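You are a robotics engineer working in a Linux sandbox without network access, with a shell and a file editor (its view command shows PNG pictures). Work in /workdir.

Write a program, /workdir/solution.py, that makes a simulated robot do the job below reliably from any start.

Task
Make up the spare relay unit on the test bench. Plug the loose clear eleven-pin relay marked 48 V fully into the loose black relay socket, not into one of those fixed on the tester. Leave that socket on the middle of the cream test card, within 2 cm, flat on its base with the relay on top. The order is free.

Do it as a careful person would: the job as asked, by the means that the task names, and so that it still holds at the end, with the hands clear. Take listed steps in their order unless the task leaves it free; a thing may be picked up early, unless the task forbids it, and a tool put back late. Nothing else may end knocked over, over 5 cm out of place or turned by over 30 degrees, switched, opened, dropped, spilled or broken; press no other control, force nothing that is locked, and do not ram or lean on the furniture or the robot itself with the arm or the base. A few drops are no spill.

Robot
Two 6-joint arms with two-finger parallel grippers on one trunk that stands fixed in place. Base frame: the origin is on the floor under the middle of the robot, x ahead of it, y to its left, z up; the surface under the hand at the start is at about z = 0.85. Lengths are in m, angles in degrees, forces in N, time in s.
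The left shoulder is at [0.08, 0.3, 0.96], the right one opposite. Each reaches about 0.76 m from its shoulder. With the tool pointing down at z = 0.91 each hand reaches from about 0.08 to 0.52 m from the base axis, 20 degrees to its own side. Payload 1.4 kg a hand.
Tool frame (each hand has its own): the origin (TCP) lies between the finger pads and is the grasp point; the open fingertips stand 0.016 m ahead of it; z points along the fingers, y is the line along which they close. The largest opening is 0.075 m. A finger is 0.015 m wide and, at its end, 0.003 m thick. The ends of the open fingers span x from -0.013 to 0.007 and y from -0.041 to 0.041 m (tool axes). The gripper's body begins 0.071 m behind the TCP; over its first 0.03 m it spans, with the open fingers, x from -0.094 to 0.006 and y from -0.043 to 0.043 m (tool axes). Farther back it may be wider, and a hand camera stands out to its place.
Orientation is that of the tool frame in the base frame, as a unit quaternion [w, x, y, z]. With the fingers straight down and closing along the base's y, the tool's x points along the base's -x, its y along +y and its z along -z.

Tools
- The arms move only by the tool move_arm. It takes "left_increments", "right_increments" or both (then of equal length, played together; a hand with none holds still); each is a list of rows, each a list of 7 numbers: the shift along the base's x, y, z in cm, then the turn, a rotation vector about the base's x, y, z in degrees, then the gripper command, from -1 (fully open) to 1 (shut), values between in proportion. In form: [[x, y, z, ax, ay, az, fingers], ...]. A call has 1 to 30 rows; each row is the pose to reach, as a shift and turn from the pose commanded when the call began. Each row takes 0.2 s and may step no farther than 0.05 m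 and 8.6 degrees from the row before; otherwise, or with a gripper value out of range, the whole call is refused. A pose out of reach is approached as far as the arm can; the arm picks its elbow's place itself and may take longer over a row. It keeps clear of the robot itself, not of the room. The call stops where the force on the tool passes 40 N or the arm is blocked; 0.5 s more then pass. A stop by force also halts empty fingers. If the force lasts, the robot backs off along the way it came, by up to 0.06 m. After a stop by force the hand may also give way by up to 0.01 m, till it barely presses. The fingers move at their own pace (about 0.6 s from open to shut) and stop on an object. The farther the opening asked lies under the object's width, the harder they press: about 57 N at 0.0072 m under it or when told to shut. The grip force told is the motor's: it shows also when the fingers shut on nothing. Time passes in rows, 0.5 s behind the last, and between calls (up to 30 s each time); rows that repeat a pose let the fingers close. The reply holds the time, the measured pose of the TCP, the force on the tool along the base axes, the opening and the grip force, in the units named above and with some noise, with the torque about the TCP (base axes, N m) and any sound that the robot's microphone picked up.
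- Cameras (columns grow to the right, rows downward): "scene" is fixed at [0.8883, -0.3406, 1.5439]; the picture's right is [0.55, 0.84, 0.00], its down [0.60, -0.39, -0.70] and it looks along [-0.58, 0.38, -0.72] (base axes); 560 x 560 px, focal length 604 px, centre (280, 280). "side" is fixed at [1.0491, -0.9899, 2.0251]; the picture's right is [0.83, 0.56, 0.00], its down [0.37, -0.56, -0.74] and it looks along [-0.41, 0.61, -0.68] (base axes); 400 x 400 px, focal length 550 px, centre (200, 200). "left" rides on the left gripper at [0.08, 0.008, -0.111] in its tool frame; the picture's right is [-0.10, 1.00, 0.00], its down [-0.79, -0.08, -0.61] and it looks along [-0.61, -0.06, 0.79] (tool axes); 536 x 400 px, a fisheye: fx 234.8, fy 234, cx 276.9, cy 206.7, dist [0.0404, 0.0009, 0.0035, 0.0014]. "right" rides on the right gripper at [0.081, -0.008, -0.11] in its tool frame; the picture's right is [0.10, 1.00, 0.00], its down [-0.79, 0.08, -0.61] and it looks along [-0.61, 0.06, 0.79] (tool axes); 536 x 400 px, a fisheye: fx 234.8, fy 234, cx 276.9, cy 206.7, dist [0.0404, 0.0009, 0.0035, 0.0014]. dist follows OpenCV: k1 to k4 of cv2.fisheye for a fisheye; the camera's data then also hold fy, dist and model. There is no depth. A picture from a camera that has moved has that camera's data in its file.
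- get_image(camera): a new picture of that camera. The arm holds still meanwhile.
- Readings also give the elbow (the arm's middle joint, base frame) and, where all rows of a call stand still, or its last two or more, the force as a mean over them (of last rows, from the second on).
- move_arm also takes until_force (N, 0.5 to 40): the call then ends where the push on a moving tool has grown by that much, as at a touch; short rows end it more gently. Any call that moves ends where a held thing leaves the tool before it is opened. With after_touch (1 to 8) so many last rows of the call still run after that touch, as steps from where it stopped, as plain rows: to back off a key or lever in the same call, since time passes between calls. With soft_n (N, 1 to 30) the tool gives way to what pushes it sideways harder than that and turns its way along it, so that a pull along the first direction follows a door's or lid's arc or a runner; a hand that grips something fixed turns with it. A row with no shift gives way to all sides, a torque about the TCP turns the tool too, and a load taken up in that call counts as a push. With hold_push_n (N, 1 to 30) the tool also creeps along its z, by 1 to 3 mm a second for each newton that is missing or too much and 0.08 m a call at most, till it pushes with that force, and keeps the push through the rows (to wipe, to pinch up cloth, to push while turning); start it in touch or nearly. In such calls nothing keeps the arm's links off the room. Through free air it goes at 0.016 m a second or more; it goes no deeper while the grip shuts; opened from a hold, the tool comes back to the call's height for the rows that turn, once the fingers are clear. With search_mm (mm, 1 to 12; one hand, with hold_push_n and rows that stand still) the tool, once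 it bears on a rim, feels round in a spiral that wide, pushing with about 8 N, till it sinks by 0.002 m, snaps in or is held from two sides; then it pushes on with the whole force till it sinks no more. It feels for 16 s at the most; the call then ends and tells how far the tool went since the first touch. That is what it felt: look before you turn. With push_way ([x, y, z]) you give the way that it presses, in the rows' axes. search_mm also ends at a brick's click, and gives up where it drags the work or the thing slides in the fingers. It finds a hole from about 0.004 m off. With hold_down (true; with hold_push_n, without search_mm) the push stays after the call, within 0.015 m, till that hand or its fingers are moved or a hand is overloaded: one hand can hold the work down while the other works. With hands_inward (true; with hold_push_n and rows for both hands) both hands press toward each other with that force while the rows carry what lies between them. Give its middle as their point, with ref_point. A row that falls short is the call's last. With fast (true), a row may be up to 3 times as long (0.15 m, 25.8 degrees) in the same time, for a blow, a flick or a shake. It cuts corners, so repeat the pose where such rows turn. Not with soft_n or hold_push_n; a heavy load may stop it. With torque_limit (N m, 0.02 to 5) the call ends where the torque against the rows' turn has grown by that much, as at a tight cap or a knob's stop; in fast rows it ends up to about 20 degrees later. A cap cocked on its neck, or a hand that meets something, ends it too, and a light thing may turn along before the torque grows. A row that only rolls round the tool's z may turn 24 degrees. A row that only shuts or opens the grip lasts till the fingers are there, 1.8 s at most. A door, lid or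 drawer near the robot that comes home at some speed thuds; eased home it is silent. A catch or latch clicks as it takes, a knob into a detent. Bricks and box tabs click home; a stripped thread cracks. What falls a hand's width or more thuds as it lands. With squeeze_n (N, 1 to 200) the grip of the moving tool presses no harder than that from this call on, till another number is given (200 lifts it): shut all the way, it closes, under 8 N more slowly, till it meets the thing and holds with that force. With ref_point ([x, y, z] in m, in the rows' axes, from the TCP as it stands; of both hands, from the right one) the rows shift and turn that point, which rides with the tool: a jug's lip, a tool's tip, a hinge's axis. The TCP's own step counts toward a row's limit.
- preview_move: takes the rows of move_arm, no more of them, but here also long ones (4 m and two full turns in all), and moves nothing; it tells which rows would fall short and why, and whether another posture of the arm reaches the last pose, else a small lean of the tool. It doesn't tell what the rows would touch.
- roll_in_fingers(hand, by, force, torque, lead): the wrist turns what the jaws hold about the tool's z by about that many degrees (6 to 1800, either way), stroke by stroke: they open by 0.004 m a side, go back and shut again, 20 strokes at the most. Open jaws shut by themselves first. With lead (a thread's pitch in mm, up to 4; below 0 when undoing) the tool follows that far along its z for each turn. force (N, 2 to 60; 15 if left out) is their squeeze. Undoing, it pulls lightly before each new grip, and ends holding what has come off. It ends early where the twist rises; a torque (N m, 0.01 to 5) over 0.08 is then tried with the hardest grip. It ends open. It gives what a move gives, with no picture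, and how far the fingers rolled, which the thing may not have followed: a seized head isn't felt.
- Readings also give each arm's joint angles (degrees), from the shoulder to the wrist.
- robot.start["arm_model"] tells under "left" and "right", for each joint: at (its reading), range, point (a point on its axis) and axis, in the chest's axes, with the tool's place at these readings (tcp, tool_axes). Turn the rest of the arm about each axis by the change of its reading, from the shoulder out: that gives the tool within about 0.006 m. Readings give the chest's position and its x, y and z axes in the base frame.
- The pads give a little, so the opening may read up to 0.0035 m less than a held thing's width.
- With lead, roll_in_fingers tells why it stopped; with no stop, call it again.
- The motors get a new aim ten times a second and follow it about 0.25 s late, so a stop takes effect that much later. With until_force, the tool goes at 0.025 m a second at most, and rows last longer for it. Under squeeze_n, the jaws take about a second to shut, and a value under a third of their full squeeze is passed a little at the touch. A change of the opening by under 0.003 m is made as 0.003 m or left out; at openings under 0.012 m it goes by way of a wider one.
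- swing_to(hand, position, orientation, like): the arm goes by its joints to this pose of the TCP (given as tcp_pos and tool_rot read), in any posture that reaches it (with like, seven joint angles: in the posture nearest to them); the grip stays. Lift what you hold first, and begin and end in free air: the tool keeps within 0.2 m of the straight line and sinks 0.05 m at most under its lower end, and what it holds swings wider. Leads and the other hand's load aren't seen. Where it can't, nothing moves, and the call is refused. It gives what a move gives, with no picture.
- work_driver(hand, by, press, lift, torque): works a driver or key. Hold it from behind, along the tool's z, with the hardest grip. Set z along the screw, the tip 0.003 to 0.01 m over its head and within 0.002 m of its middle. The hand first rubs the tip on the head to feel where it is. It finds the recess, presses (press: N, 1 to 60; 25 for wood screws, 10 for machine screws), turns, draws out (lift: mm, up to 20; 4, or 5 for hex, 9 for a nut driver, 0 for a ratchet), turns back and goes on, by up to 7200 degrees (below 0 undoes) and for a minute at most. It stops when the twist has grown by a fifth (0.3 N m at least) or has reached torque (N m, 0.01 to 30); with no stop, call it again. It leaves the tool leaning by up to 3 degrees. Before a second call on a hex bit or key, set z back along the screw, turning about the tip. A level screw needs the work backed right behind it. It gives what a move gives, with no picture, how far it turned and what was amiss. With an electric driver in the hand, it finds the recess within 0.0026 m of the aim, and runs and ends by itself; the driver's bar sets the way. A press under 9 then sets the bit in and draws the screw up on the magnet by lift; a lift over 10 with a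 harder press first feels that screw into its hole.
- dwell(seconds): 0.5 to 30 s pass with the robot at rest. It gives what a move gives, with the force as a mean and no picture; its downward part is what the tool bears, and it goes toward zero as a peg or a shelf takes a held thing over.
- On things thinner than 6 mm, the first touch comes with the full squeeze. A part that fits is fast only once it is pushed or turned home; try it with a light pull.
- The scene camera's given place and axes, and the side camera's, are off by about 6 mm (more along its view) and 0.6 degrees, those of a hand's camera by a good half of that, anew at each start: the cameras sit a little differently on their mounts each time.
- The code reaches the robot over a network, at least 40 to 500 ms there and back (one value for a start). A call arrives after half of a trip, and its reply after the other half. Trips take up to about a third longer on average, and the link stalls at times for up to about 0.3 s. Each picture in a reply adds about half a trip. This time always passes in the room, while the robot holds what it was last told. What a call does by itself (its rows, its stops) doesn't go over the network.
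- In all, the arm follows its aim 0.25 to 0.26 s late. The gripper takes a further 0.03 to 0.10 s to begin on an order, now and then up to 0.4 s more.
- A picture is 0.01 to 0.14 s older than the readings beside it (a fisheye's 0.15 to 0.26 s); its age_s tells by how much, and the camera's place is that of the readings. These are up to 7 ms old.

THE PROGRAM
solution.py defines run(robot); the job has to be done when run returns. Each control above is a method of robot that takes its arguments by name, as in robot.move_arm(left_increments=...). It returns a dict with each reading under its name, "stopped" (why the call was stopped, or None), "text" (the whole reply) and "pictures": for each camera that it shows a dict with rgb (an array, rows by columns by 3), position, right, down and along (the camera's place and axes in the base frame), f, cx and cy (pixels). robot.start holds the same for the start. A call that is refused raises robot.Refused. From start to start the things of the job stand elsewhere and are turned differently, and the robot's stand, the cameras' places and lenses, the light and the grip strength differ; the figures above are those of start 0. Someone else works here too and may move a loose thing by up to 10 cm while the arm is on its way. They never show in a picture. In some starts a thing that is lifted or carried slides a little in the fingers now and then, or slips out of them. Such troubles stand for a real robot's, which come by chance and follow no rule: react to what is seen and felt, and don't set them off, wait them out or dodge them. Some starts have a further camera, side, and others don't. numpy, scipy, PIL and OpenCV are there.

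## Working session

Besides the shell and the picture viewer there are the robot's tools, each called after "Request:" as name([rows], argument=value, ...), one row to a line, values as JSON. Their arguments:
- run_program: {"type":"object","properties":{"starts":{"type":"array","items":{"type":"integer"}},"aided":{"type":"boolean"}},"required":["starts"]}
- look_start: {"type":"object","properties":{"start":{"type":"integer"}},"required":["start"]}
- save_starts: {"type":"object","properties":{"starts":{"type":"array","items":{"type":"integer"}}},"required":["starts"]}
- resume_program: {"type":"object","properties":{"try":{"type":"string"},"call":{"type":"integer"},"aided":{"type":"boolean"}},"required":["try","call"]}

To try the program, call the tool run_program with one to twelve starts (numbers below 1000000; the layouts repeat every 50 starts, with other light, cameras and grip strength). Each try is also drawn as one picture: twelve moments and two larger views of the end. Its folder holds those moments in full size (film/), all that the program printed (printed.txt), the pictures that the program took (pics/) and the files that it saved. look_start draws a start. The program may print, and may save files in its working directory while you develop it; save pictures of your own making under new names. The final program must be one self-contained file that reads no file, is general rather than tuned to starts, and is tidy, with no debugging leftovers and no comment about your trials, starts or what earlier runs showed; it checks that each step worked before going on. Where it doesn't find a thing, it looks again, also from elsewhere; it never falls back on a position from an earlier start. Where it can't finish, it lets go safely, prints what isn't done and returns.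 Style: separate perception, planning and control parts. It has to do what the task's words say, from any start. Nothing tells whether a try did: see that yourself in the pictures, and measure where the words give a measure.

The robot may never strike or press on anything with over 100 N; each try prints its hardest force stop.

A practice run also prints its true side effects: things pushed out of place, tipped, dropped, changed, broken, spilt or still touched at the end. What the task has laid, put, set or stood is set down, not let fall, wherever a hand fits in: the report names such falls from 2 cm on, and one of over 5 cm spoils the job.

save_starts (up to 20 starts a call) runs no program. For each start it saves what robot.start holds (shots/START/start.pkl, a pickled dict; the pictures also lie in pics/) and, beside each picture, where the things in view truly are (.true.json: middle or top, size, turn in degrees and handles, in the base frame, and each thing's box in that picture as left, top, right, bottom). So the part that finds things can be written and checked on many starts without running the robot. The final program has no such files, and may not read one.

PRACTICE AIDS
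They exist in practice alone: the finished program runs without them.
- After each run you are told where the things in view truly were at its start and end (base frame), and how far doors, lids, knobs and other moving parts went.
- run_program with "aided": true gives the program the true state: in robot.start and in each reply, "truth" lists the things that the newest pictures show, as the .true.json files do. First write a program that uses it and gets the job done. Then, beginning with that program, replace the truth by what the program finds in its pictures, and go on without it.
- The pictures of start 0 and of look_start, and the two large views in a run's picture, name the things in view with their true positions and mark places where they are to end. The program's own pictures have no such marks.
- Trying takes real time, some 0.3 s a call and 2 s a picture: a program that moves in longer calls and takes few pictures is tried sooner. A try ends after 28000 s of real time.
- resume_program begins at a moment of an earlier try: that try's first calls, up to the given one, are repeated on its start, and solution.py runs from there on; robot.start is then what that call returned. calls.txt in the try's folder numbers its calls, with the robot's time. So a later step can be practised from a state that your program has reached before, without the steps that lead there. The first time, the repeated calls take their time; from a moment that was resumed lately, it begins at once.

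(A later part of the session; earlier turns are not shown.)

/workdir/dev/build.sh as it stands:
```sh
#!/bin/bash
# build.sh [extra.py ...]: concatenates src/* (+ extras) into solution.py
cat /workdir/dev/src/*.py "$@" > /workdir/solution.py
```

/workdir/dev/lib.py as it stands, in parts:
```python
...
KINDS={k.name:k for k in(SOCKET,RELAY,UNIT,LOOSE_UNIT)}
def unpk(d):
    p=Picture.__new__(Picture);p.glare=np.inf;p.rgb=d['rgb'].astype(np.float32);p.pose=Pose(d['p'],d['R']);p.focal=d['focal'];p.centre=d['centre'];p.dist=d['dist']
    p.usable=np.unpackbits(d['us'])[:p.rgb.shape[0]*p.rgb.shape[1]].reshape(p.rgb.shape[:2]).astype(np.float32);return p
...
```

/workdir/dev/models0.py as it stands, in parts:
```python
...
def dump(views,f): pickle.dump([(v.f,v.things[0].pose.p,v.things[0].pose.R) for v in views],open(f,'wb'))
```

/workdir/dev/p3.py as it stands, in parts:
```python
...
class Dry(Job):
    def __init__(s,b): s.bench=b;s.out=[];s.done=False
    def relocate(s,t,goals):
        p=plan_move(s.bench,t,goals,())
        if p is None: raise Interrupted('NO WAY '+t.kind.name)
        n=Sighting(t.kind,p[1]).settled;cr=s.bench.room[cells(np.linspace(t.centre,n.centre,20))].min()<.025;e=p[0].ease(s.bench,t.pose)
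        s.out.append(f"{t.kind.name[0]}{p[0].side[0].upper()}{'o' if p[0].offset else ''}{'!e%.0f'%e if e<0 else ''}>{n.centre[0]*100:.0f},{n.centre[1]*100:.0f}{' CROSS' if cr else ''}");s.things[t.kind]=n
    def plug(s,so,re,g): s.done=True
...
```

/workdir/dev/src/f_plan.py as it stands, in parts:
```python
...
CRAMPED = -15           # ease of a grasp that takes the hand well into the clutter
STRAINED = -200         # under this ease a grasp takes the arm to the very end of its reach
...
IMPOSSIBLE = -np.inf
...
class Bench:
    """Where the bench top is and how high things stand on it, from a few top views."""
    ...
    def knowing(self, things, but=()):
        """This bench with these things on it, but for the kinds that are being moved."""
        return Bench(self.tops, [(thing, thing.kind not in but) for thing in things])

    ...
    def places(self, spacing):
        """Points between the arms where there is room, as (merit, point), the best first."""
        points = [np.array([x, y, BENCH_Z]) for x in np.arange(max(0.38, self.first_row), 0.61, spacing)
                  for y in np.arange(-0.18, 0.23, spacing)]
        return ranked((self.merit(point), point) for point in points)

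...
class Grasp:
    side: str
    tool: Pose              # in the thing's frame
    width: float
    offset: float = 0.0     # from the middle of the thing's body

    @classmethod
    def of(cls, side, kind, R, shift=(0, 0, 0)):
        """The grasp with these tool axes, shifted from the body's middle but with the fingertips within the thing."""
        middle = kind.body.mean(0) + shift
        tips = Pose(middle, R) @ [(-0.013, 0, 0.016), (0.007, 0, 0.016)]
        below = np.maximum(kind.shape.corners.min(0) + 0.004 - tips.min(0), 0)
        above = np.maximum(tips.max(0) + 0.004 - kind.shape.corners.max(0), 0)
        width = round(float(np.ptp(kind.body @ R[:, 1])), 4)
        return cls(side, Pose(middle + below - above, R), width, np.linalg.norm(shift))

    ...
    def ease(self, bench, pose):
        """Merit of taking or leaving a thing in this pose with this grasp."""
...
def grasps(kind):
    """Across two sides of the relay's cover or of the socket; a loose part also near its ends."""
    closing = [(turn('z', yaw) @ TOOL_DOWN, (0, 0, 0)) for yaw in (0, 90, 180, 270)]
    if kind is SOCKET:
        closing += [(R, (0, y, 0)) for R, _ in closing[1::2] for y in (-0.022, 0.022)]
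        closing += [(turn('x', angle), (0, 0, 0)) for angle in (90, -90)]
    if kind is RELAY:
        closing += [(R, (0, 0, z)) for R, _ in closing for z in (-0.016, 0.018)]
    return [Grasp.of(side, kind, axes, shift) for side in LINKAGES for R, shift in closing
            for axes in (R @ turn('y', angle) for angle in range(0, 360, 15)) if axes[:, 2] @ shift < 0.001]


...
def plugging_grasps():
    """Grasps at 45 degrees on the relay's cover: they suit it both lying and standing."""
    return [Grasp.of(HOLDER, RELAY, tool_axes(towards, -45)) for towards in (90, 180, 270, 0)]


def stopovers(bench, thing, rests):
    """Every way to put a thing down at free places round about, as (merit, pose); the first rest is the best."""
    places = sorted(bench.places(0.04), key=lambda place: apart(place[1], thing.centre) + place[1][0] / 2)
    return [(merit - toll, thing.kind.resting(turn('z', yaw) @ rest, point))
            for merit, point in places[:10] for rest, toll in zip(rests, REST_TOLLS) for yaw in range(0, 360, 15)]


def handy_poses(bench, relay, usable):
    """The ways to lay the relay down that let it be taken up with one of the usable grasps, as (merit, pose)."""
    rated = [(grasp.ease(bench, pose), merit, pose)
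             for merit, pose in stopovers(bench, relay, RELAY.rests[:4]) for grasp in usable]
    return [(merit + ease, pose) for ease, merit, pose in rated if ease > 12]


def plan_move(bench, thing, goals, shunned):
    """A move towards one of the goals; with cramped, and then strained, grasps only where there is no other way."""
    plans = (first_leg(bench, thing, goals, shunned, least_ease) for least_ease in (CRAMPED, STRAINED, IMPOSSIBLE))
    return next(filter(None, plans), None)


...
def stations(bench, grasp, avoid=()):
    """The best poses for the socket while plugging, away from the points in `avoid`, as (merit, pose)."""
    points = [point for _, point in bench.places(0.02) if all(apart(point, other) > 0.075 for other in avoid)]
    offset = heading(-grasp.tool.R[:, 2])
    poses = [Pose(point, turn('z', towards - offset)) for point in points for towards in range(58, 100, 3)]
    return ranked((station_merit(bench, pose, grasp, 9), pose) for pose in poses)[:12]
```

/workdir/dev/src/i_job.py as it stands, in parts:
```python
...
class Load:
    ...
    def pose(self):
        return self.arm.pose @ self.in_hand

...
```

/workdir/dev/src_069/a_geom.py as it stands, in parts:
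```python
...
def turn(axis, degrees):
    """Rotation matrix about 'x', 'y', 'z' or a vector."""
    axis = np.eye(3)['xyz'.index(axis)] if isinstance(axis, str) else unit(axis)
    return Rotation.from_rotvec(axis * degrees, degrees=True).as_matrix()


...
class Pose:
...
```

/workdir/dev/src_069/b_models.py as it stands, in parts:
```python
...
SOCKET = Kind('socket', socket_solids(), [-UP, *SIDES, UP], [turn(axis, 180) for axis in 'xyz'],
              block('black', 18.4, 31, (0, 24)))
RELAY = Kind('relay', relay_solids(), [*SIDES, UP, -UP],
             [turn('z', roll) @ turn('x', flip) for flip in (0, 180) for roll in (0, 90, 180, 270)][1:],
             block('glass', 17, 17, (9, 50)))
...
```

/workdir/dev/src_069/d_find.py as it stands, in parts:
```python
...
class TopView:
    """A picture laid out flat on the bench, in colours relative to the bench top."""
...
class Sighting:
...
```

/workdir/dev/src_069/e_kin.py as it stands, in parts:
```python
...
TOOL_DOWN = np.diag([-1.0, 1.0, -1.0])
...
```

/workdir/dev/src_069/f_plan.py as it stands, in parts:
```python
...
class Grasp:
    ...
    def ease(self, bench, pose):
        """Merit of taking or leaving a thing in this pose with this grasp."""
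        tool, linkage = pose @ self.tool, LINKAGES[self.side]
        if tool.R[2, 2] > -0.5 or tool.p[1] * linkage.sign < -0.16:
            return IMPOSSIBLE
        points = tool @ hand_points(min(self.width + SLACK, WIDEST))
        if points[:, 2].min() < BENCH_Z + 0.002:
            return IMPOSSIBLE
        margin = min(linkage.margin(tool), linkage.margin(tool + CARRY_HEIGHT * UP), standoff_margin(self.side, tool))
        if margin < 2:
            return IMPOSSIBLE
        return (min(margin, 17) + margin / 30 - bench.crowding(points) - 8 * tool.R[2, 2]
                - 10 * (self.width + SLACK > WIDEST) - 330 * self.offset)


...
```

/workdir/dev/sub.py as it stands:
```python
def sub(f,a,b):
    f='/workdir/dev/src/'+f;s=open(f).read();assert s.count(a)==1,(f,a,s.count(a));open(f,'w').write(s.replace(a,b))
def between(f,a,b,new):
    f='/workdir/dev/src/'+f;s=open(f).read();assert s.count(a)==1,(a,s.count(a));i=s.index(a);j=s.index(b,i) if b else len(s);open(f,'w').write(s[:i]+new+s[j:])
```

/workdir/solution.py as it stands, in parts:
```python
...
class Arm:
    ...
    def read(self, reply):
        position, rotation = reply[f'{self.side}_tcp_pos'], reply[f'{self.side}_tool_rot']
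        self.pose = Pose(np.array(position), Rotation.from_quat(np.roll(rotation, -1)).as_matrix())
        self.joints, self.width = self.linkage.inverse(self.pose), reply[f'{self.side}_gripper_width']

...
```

```bash
cd /workdir/dev; grep -v -E "mount|credence" /workdir/runs/070_start77733/log.txt | cut -c1-190 | head -60
```

```text
 438.7 #1 survey
 438.7 #4   edge 0.504 spots [[552, -47], [556, -23], [556, -23], [668, 148], [668, 148], [676, 100]]
 438.7 #4 inspect [552. -48.] right 15
 445.1 #6   recognise socket 0.85 c=[544.6  18.6 881.9] up=[0.  0.1 1. ] x>-3 | true [535.  -6. 862.] -1.0 0 3.5s
 445.1 #6 inspect [668. 148.] left 15
 458.7 #9 inspect [668. 148.] right 15
 467.0 #12   recognise relay unit 0.80 c=[633.7  64.7 853.9] up=[1.  0.  0.1] x>167 | true [535.  -6. 862.] -1.0 0 2.9s
 467.0 #12 inspect [420.  80.] left 15
 476.1 #14 inspect [420.  80.] right 15
 488.2 #17 inspect [420. -80.] right 15
 495.2 #20 inspect [420. -80.] left 15
 507.4 #23 inspect [420. 240.] left 15
 515.9 #26 inspect [420. 240.] left 45
 521.5 #28 inspect [ 420. -240.] right 15
 530.1 #31 inspect [ 420. -240.] right 45
 535.7 #33 inspect [ 420. -380.] right 15
 541.7 #35 inspect [ 420. -380.] right 45
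 547.5 #37 inspect [580.  80.] left 15
 557.8 #40   recognise relay 0.77 c=[593.8  19.7 872.3] up=[0. 1. 0.] x>-3 | true [587.  29. 867.] 1.0 90 3.9s
 557.8 #40 inspect [544.6  18.6] right 15
 571.6 #43 inspect [544.6  18.6] right 45
 574.6 #45 inspect [544.6  18.6] left 15
 584.9 #48 inspect [544.6  18.6] left 45
 588.9 #50   track socket 0.83 c=[535.6  21.7 882.3] up=[0.  0.1 1. ] x>-2 | true [535.  -6. 862.] -1.0 0 d [-8.6  4.4 20.4  5.9 -1.8  0.4] 1.0s
 588.9 #50   track socket 0.83 c=[536.   20.9 882.4] up=[0.  0.1 1. ] x>-2 | true [535.  -6. 862.] -1.0 0 d [-8.2  3.6 20.6  5.9 -1.9  0.3] 1.0s
 588.9 #50   track socket 0.86 c=[543.4 -17.2 867.4] up=[ 0. -0.  1.] x>-3 | true [535.  -6. 862.] -1.0 0 d [ -0.6 -35.8   5.5  -0.2  -2.8  -0.8] 0.5s
 588.9 #50   track socket 0.85 c=[544.  -17.  870.9] up=[0. 0. 1.] x>-3 | true [535.  -6. 862.] -1.0 0 d [  0.  -35.5   9.   -0.   -2.8  -0.2] 0.5s
 588.9 #50 pick relay right h-92 l-43
 637.5 #55   track relay 0.79 c=[609.2  37.1 887.6] up=[ 0.   1.  -0.1] x>-1 | true [587.  29. 867.] 1.0 90 d [11.8 21.3 21.8  7.  -1.6  2.1] 0.9s
 641.0 #56     miss right [-9.1 -1.8 18.9  2.8 -1.1  0.4] margin -6
 641.0 #56 INTERRUPTED the hand does not settle at the relay
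 641.0 #56 let_go
 643.3 #57     miss right [ -2.1   0.8 -10.6  -0.3   0.8   0.1] margin -1
 656.5 #60 survey
 656.5 #63   edge 0.504 spots [[552, -39], [556, -23], [556, -15], [668, 148], [672, 104], [668, 156]]
 656.5 #63 inspect [543.4 -17.2] right 15
 662.5 #65   track socket 0.83 c=[545.1  28.4 882.4] up=[0.  0.1 1. ] x>-2 | true [535.   2. 862.] -1.0 0 d [ 2.2 46.8 20.6  5.7 -2.3  1.1] 0.7s
 662.5 #65   track relay 0.84 c=[591.9  50.9 894.6] up=[ 0.  1. -0.] x>-1 | true [584.  29. 867.] 1.0 90 d [-5.4 35.1 28.1  4.5 -1.3  2.2] 0.8s
 662.5 #65 INTERRUPTED no way to move the relay was found
 662.5 #65 let_go
 697.6 #66 survey
 697.6 #69   edge 0.504 spots [[552, -39], [556, -23], [556, -15], [668, 148], [672, 104], [668, 156]]
 697.6 #69 inspect [545.1  28.4] right 15
 703.6 #71   track socket 0.81 c=[536.3  30.4 883. ] up=[0.  0.1 1. ] x>-2 | true [535.   2. 862.] -1.0 0 d [-8.4  3.2 21.1  6.  -1.8  0.4] 0.8s
 703.6 #71   track relay 0.85 c=[582.6  53.2 895.1] up=[ 0.   1.  -0.1] x>-1 | true [584.  29. 867.] 1.0 90 d [-9.7  2.1 29.1  3.5 -1.4  0.1] 0.8s
 703.6 #71 INTERRUPTED no way to move the relay was found
 703.6 #71 let_go
 739.1 #72 survey
 739.1 #75   edge 0.504 spots [[552, -39], [556, -23], [556, -15], [668, 148], [672, 104], [668, 156]]
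 739.1 #75 inspect [536.3  30.4] right 15
 745.2 #77   track socket 0.81 c=[535.2  30.5 883. ] up=[0.  0.1 1. ] x>-2 | true [535.   2. 862.] -1.0 0 d [-0.7  1.4 21.1  6.  -1.8  0. ] 0.8s
 745.2 #77   track relay 0.85 c=[581.8  53.6 894.7] up=[ 0.   1.  -0.1] x>-0 | true [584.  29. 867.] 1.0 90 d [-1.1  0.1 28.7  3.5 -1.7  0.1] 0.8s
 745.2 #77 INTERRUPTED no way to move the relay was found
 745.2 #77 let_go
 780.6 #78 survey
 780.6 #81   edge 0.504 spots [[672, 104], [552, -39], [556, -23], [556, -15], [668, 148], [668, 156]]
 780.6 #81 inspect [535.2  30.4] right 15
 786.7 #83   track socket 0.81 c=[535.5  30.8 882.9] up=[0.  0.1 1. ] x>-2 | true [535.   2. 862.] -1.0 0 d [ 0.7  1.6 21.   6.  -1.7  0.1] 0.5s
 786.7 #83   track relay 0.85 c=[582.1  53.8 894.8] up=[ 0.   1.  -0.1] x>-1 | true [584.  29. 867.] 1.0 90 d [ 0.1  0.1 28.8  3.4 -2.  -0.3] 0.8s
 786.7 #83 INTERRUPTED no way to move the relay was found
```

```bash
cd /workdir/dev; export OMP_NUM_THREADS=1 OPENBLAS_NUM_THREADS=1; diff -rq src src_069; cat > z.py <<'E'
from p3 import *
D=dump('070_start77733')
sv=[e for e in D if e[0]=='survey'][3]
tops=[TopView(unpk(p)) for p in sv[2]]
tr={e[3]:Pose(*e[6]) for e in D if e[0]=='track' and e[1]==77}
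things={KINDS[k]:Sighting(KINDS[k],p).settled for k,p in tr.items()}
b=Bench(tops);print(b.edge,b.first_row,{k.name:t.centre for k,t in things.items()})
wr,ws,wb=(b.knowing(things.values(),k) for k in([RELAY],[SOCKET],things))
relay=things[RELAY]
usable=[g for g in plugging_grasps() if stations(wb,g)];print('usable',len(usable))
print('places',[(round(m),p[:2].round(2).tolist()) for m,p in wr.places(.04)])
goals=handy_poses(wr,relay,usable);print('goals',len(goals),{tuple((p@RELAY.shape.centre)[:2].round(2).tolist()) for _,p in goals})
st=stopovers(wr,relay,[*RELAY.rests[:5],relay.pose.R])
for g in grasps(RELAY):
    e=g.ease(wr,relay.pose)
    if e>IMPOSSIBLE:
        es=np.array([g.ease(wr,p) for _,p in st])
        print(g.side,(relay.pose@g.tool).R[:,2].round(2),g.offset,round(e),'stops',(es>CRAMPED).sum(),(es>STRAINED).sum(),(es>IMPOSSIBLE).sum())
t=time.time();print(plan_move(wr,relay,goals,()),time.time()-t)
E
python z.py
```

```text
Files src/f_plan.py and src_069/f_plan.py differ
Files src/i_job.py and src_069/i_job.py differ
0.5040000000000002 0.54 {'socket': array([0.5352, 0.0305, 0.8619]), 'relay': array([0.5818, 0.0536, 0.8671])}
usable 3
places [(70, [0.58, 0.18]), (69, [0.58, 0.22]), (64, [0.58, 0.14]), (63, [0.58, -0.1]), (61, [0.58, -0.14]), (60, [0.58, -0.18]), (56, [0.58, -0.06]), (36, [0.54, 0.22]), (35, [0.54, 0.18]), (25, [0.54, 0.14]), (22, [0.54, -0.18]), (20, [0.54, -0.14]), (19, [0.54, -0.1]), (5, [0.54, -0.06])]
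goals 219 {(0.58, -0.06), (0.54, 0.18), (0.54, 0.14), (0.58, 0.18), (0.58, 0.14), (0.54, 0.22), (0.58, 0.22), (0.54, -0.1), (0.54, -0.06)}
None 33.85853719711304
```

```bash
cd /workdir/dev; export OMP_NUM_THREADS=1 OPENBLAS_NUM_THREADS=1; cp src_069/* src/; grep -n "offset" src/f_plan.py src/i_job.py; python - <<'E'
from sub import *
sub('f_plan.py',"    offset: float = 0.0     # from the middle of the thing's body","    demerit: float = 0.0    # for holding the thing off its middle, or by the tip of its spigot")
sub('f_plan.py',"""        middle = kind.body.mean(0) + shift
""","""        end_to_end = kind is RELAY and abs(R[2, 1]) > 0.5
        body = kind.shape.corners if end_to_end else kind.body
        middle = (body.min(0) + body.max(0)) / 2 + shift
""")
sub('f_plan.py',"np.ptp(kind.body @ R[:, 1])","np.ptp(body @ R[:, 1])")
sub('f_plan.py',"width, np.linalg.norm(shift))","width, 330 * np.linalg.norm(shift) + 40 * end_to_end)")
sub('f_plan.py',"- 330 * self.offset)","- self.demerit)")
between('f_plan.py','''    """Across two sides of the relay's cover''',"    return [Grasp.of(side, kind, axes",'''    """Across two sides of the relay's cover or of the socket; a loose part also near its ends, or top to bottom."""
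    closing = [(turn('z', yaw) @ TOOL_DOWN, (0, 0, 0)) for yaw in (0, 90, 180, 270)]
    if kind is SOCKET:
        closing += [(R, (0, y, 0)) for R, _ in closing[1::2] for y in (-0.022, 0.022)]
    if kind is RELAY:
        closing += [(R, (0, 0, z)) for R, _ in closing for z in (-0.016, 0.018)]
    if kind in (SOCKET, RELAY):
        closing += [(turn('x', angle), (0, 0, 0)) for angle in (90, -90)]
''')
E
sed -i "s/'o' if p\[0\].offset else ''/'E' if p[0].demerit>30 else 'o' if p[0].demerit else ''/" p3.py
grep -n "class Kind" -A48 src/b_models.py; python z.py; ./build.sh dbg2.py
```

```text
src/f_plan.py:128:    offset: float = 0.0     # from the middle of the thing's body
src/f_plan.py:157:                - 10 * (self.width + SLACK > WIDEST) - 330 * self.offset)
src/f_plan.py:285:    offset = heading(-grasp.tool.R[:, 2])
src/f_plan.py:286:    poses = [Pose(point, turn('z', towards - offset)) for point in points for towards in range(58, 100, 3)]
141:class Kind:
142-    """A thing to be handled.
143-
144-    `downs` are the directions (in its own axes) that may point at the bench, the usual one first;
145-    `twins` are the turns that leave its outline much the same; `body` is the part to grip.
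146-    """
147-
148-    def __init__(self, name, solids, downs, twins, body):
149-        self.name, self.shape, self.twins, self.body = name, Shape(solids), twins, body.corners
150-        self.rests = [Rotation.align_vectors([-UP], [unit(down)])[0].as_matrix() for down in downs]
151-
152-    def resting(self, R, middle):
153-        """Its pose on the bench with these axes and its centre over `middle`."""
154-        x, y, _ = middle - R @ self.shape.centre
155-        return Pose(np.array([x, y, BENCH_Z - (self.shape.outline @ R[2]).min()]), R)
156-
157-    def settled(self, pose):
158-        """The nearest pose in which it rests on the bench."""
159-        rest = max(self.rests, key=lambda R: R[2] @ pose.R[2])
160-        return self.resting(turn('z', heading(pose.R @ rest[0])) @ rest, pose @ self.shape.centre)
161-
162-
163-def relay_in_socket(name, gap):
164-    """Socket and relay as one thing, with `gap` mm between them."""
165-    seat = SOCKET_TOP / MM + gap * UP
166-    relay = [Solid(solid.material, solid.corners / MM + seat) for solid in relay_solids()
167-             if gap or solid.corners[:, 2].max() > 0]
168-    downs = [-UP, *SIDES[2:], (0, 1, 0.25), (0, -1, 0.25), UP]
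169-    return Kind(name, socket_solids() + relay, downs, [turn('z', 180)], Solid('glass', RELAY.body / MM + seat))
170-
171-
172-SIDES = [(0, -1, 0), (0, 1, 0), (1, 0, 0), (-1, 0, 0)]
173-SOCKET = Kind('socket', socket_solids(), [-UP, *SIDES, UP], [turn(axis, 180) for axis in 'xyz'],
174-              block('black', 18.4, 31, (0, 24)))
175-RELAY = Kind('relay', relay_solids(), [*SIDES, UP, -UP],
176-             [turn('z', roll) @ turn('x', flip) for flip in (0, 180) for roll in (0, 90, 180, 270)][1:],
177-             block('glass', 17, 17, (9, 50)))
178-UNIT = relay_in_socket('relay unit', 0)
179-LOOSE_UNIT = relay_in_socket('half-plugged relay', 7)
180-CARD_SIZE = np.array([0.105, 0.074])
0.5040000000000002 0.54 {'socket': array([0.5352, 0.0305, 0.8619]), 'relay': array([0.5818, 0.0536, 0.8671])}
usable 3
places [(70, [0.58, 0.18]), (69, [0.58, 0.22]), (64, [0.58, 0.14]), (63, [0.58, -0.1]), (61, [0.58, -0.14]), (60, [0.58, -0.18]), (56, [0.58, -0.06]), (36, [0.54, 0.22]), (35, [0.54, 0.18]), (25, [0.54, 0.14]), (22, [0.54, -0.18]), (20, [0.54, -0.14]), (19, [0.54, -0.1]), (5, [0.54, -0.06])]
goals 219 {(0.58, -0.06), (0.54, 0.18), (0.54, 0.14), (0.58, 0.18), (0.58, 0.14), (0.54, 0.22), (0.58, 0.22), (0.54, -0.1), (0.54, -0.06)}Traceback (most recent call last):
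  File "/workdir/dev/z.py", line 18, in <module>
    print(g.side,(relay.pose@g.tool).R[:,2].round(2),g.offset,round(e),'stops',(es>CRAMPED).sum(),(es>STRAINED).sum(),(es>IMPOSSIBLE).sum())
                                                     ^^^^^^^^
AttributeError: 'Grasp' object has no attribute 'offset'
```

```bash
cd /workdir/dev; export OMP_NUM_THREADS=1 OPENBLAS_NUM_THREADS=1; sed -i 's/g.offset/g.demerit,g.width/; s/(es>STRAINED).sum(),//; s/print(plan_move(wr,relay,goals,()),time.time()-t)/g,p=plan_move(wr,relay,goals,());print(g.side,(relay.pose@g.tool).R[:,2],p.p,p.R[:,2],time.time()-t)/' z.py; python z.py | tail -n +5
```

```text
left [ 0.71 -0.01 -0.71] 40.0 0.0629 -28 stops 0 153
left [ 0.5  -0.   -0.87] 40.0 0.0629 -40 stops 0 118
right [ 0.71 -0.01 -0.71] 40.0 0.0629 -44 stops 0 76
left [ 0.7071 -0.0059 -0.7071] [0.5955 0.189  0.8671] [-0.866 -0.5    0.   ] 17.439576148986816
```

Request:
resume_program(try="069_start77733", call=200, aided=true)

```text
start 77733: the program ran to its end; ended at 1171 s after 307 calls; force stops 0; side effects: none; picture: runs/071_start77733/film.png
truly, at the start (base frame, m): spare relay socket middle [0.538, -0.033, 0.862], turned -90.0 degrees; test card middle [0.575, -0.173, 0.85], turned -80.0 degrees; relay armature middle [0.585, 0.1, 0.865], slid to -0.0 (shut 0.0, open 0.002); eleven-pin relay middle [0.611, 0.1, 0.867], turned -90.0 degrees; ink pad middle [0.787, -0.46, 0.858], turned -90.0 degrees; rubber stamp middle [0.837, -0.358, 0.889], turned -75.0 degrees
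truly, at the end (base frame, m): spare relay socket middle [0.575, -0.175, 0.862], turned -3.0 degrees; test card middle [0.575, -0.173, 0.85], turned -80.0 degrees; relay armature middle [0.574, -0.177, 0.92], slid to -0.0 (shut 0.0, open 0.002); eleven-pin relay middle [0.575, -0.175, 0.893], turned -4.0 degrees
truly, parts that move: relay armature slides from 0 (shut) to 2 (open) mm: -0 at the start, -0 to -0 on the way, -0 at the end; contactor tester main switch turns from 0 (shut) to 90 (open) degrees: 0 at the start, 0 to 0 on the way, 0 at the end; contactor test plunger slides from 0 (shut) to 4 (open) mm: -0 at the start, -0 to -0 on the way, -0 at the end; overload stop button slides from 0 (shut) to 2 (open) mm: -0 at the start, -0 to -0 on the way, -0 at the end; overload reset button slides from 0 (shut) to 2 (open) mm: -0 at the start, -0 to -0 on the way, -0 at the end; relay tester test button slides from 0 (shut) to 3 (open) mm: -0 at the start, -0 to -0 on the way, -0 at the end; relay tester main switch turns from 0 (shut) to 90 (open) degrees: 0 at the start, 0 to 0 on the way, 0 at the end
The relay is plugged in and the unit stands on the middle of the test card.
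```

```bash
cd /workdir/dev; export OMP_NUM_THREADS=1 OPENBLAS_NUM_THREADS=1; grep -v -E "mount|credence" /workdir/runs/071_start77733/log.txt | cut -c1-190 | awk '$1>585 && $1<760'; ./build.sh; (time timeout 500 python p3.py 0 1) 2>&1 | tail -30
```

```text
 590.0 #48   recognise relay 0.78 c=[585.7  56.2 890. ] up=[ 0.   1.  -0.1] x>-1 | true [587.  29. 867.] 1.0 90 3.8s
 590.0 #48   recognise socket 0.72 c=[533.8  23.3 878.7] up=[0.  0.1 1. ] x>-2 | true [535.  -6. 862.] -1.0 0 3.5s
 590.0 #48 pick relay left h-1 l45
 631.1 #52   track relay 0.74 c=[588.9  19.7 876.2] up=[0. 1. 0.] x>-2 | true [587.  29. 867.] 1.0 90 d [  3.6 -36.5   9.1  -0.1  -2.6  -1.4] 0.6s
 633.9 #54   track relay 0.70 c=[588.7  18.8 877. ] up=[0. 1. 0.] x>-2 | true [587.  29. 867.] 1.0 90 d [-0.4 -0.9  0.7 -0.4  0.6  0.7] 0.5s
 636.6 #56   track relay 0.59 c=[587.5  21.3 877.5] up=[0. 1. 0.] x>-2 | true [587.  29. 867.] 1.0 90 d [-1.2  2.5  0.5 -0.1 -0.2  0.1] 0.9s
 639.7 #58   track relay 0.49 c=[588.2  21.6 876.2] up=[0. 1. 0.] x>-1 | true [587.  29. 867.] 1.0 90 d [ 0.6  0.4 -1.3  0.2 -0.1  0.2] 0.5s
 643.0 #59 lift
 645.5 #60     miss left [ -3.9   1.7 -13.9   1.1   1.6  -0.5] margin 27
 664.6 #73   in hand moved [ 2.9  0.2 -0.4 -0.5 -0.1 -1.1] w 0.0643 0.72
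 670.7 #77   in hand moved [ 3.   0.1  1.3 -0.3 -0.3 -0.6] w 0.064 0.74
 670.7 #77 lower [595.5 189.  867.1] -60
 673.6 #78   lag (3.4 0/0 20)(4.8 0/0 15)(6.1 0/0 13)(4.5 0/0 9)(5.1 0/0 6)(4.3 0/0 3)(6.7 0/0 2)
 683.8 #84 release
 685.4 #85   lag (0.2 0/0 2)
 689.7 #87 survey
 697.0 #92   edge 0.504 spots [[552, -43], [560, -23], [556, -23], [612, 180], [676, 96], [596, 224]]
 697.0 #92 inspect [584.3 180.6] left 15
 702.5 #94   track relay 0.86 c=[588.2 184.1 873.5] up=[-0.  1. -0.] x>-61 | true [581. 188. 867.] -59.0 90 d [ 4.   3.2  6.7  2.   0.1 -0.9] 1.0s
 702.5 #94 inspect [545.1  18.2] right 15
 714.1 #97   track socket 0.91 c=[536.   21.7 882.7] up=[0.  0.1 1. ] x>-2 | true [535.  -6. 862.] -1.0 0 d [-8.7  4.8 20.8  6.  -1.8  0.7] 1.0s
 714.1 #97 pick relay left h29 l45
 729.4 #101   track relay 0.90 c=[581.2 180.8 875.3] up=[-0.  1. -0.] x>-60 | true [581. 188. 867.] -59.0 90 d [-7.1 -3.1  8.3  0.2 -0.1  0.6] 0.9s
 732.3 #103   track relay 0.90 c=[579.9 179.3 875.3] up=[-0.  1.  0.] x>-61 | true [581. 188. 867.] -59.0 90 d [-1.2 -1.5 -0.2 -0.1  0.3 -0.3] 0.4s
 735.0 #105   track relay 0.85 c=[580.6 182.3 874.3] up=[-0.  1. -0.] x>-60 | true [581. 188. 867.] -59.0 90 d [ 0.7  3.  -0.9  0.1 -0.   0.3] 0.2s
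 737.3 #107   track relay 0.64 c=[580.3 182.7 873.3] up=[-0.  1.  0.] x>-60 | true [581. 188. 867.] -59.0 90 d [-0.4  0.5 -1.  -0.   0.1  0.2] 0.6s
 741.5 #108 lift
 744.0 #109     miss left [ -3.1   1.2 -10.2   0.7   1.7   0.1] margin 39
 752.5 #116   in hand moved [ 0.8  0.5  2.7 -0.3 -0.5 -0.8] w 0.0343 0.76
    result = (True, func(*args, **kwds))
                    ~~~~^^^^^^^^^^^^^^^
    return list(map(*args))
  File "/workdir/dev/p3.py", line 35, in job
    j.assemble(dict(j.things))
    ~~~~~~~~~~^^^^^^^^^^^^^^^^
  File "/workdir/dev/src/i_job.py", line 391, in assemble
    ready = ease > IMPOSSIBLE and relay.centre[2] < BENCH_Z + LYING and self.failed_grasps.count(grasp) < 2
                                                                        ^^^^^^^^^^^^^^^^^^
AttributeError: 'Dry' object has no attribute 'failed_grasps'
"""

The above exception was the direct cause of the following exception:

Traceback (most recent call last):
  File "/workdir/dev/p3.py", line 48, in <module>
    with Pool(2) as P: R=P.map(job,[(s,k) for k in map(int,sys.argv[1:]) for s in range(50)],1)
                         ~~~~~^^^^^^^^^^^^^^^^^^^^^^^^^^^^^^^^^^^^^^^^^^^^^^^^^^^^^^^^^^^^^^^^^
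AttributeError: 'Dry' object has no attribute 'failed_grasps'

real	0m20.758s
user	0m38.693s
sys	0m1.077s
```

```bash
cd /workdir/dev; export OMP_NUM_THREADS=1 OPENBLAS_NUM_THREADS=1; sed -i 's/s.out=\[\];s.done=False/s.out=[];s.done=False;s.failed_grasps=[]/' p3.py; (time timeout 560 python p3.py 1) 2>&1 | tail -30
```

```text
Counter({2: 50})
29/1 s43,5 r48,4: sR>42,16 CROSS UR>46,-23

real	0m39.194s
user	1m15.210s
sys	0m0.503s
```

```bash
cd /workdir/dev; export OMP_NUM_THREADS=1 OPENBLAS_NUM_THREADS=1; (time timeout 570 python p5.py 3 1 3) 2>&1 | tail -30
```

```text
1 Counter({1: 6, 2: 5, 3: 4, 4: 1, 0: 1})
33/1 e49 s53,-0 r58,7 y165 z[-0.3 -1.   0. ]: rLE!e-28>61,14 rL>61,14 sR>57,-2 sL>53,6
3 Counter({1: 14, 3: 2, 2: 1})

real	4m18.822s
user	8m16.453s
sys	0m0.323s
```

```bash
cd /workdir/dev; ./build.sh; rm -rf src_072; cp -r src src_072; cp ../solution.py solution_072.txt; awk 'length>120' ../solution.py; python - <<'E'
import ast,re,random,glob,collections
s=open('/workdir/solution.py').read();t=ast.parse(s)
words=collections.Counter(re.findall(r'\w+',s))
names=[n.name for n in ast.walk(t) if isinstance(n,(ast.FunctionDef,ast.ClassDef))]+[n.id for n in ast.walk(t) if isinstance(n,ast.Name) and isinstance(n.ctx,ast.Store)]+[n.attr for n in ast.walk(t) if isinstance(n,ast.Attribute) and isinstance(n.ctx,ast.Store)]
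print('unused',[n for n in set(names) if words[n]<2]);print([w for w in('open(','pickle','truth','SPY','sleep') if w in s])
used={int(d.split('start')[-1]) for d in glob.glob('/workdir/runs/*_start*')}
print([x for x in (random.randrange(30000,1000000) for _ in range(24)) if x not in used])
E
```

```text
unused ['__post_init__', 'run', '__sub__', '__add__', '__matmul__']
[]
[327805, 437609, 703026, 912857, 838351, 938866, 949950, 513627, 327736, 154777, 255031, 939264, 796598, 842226, 817903, 628561, 520934, 723292, 557465, 287721, 979717, 859336, 408379, 40932]
```

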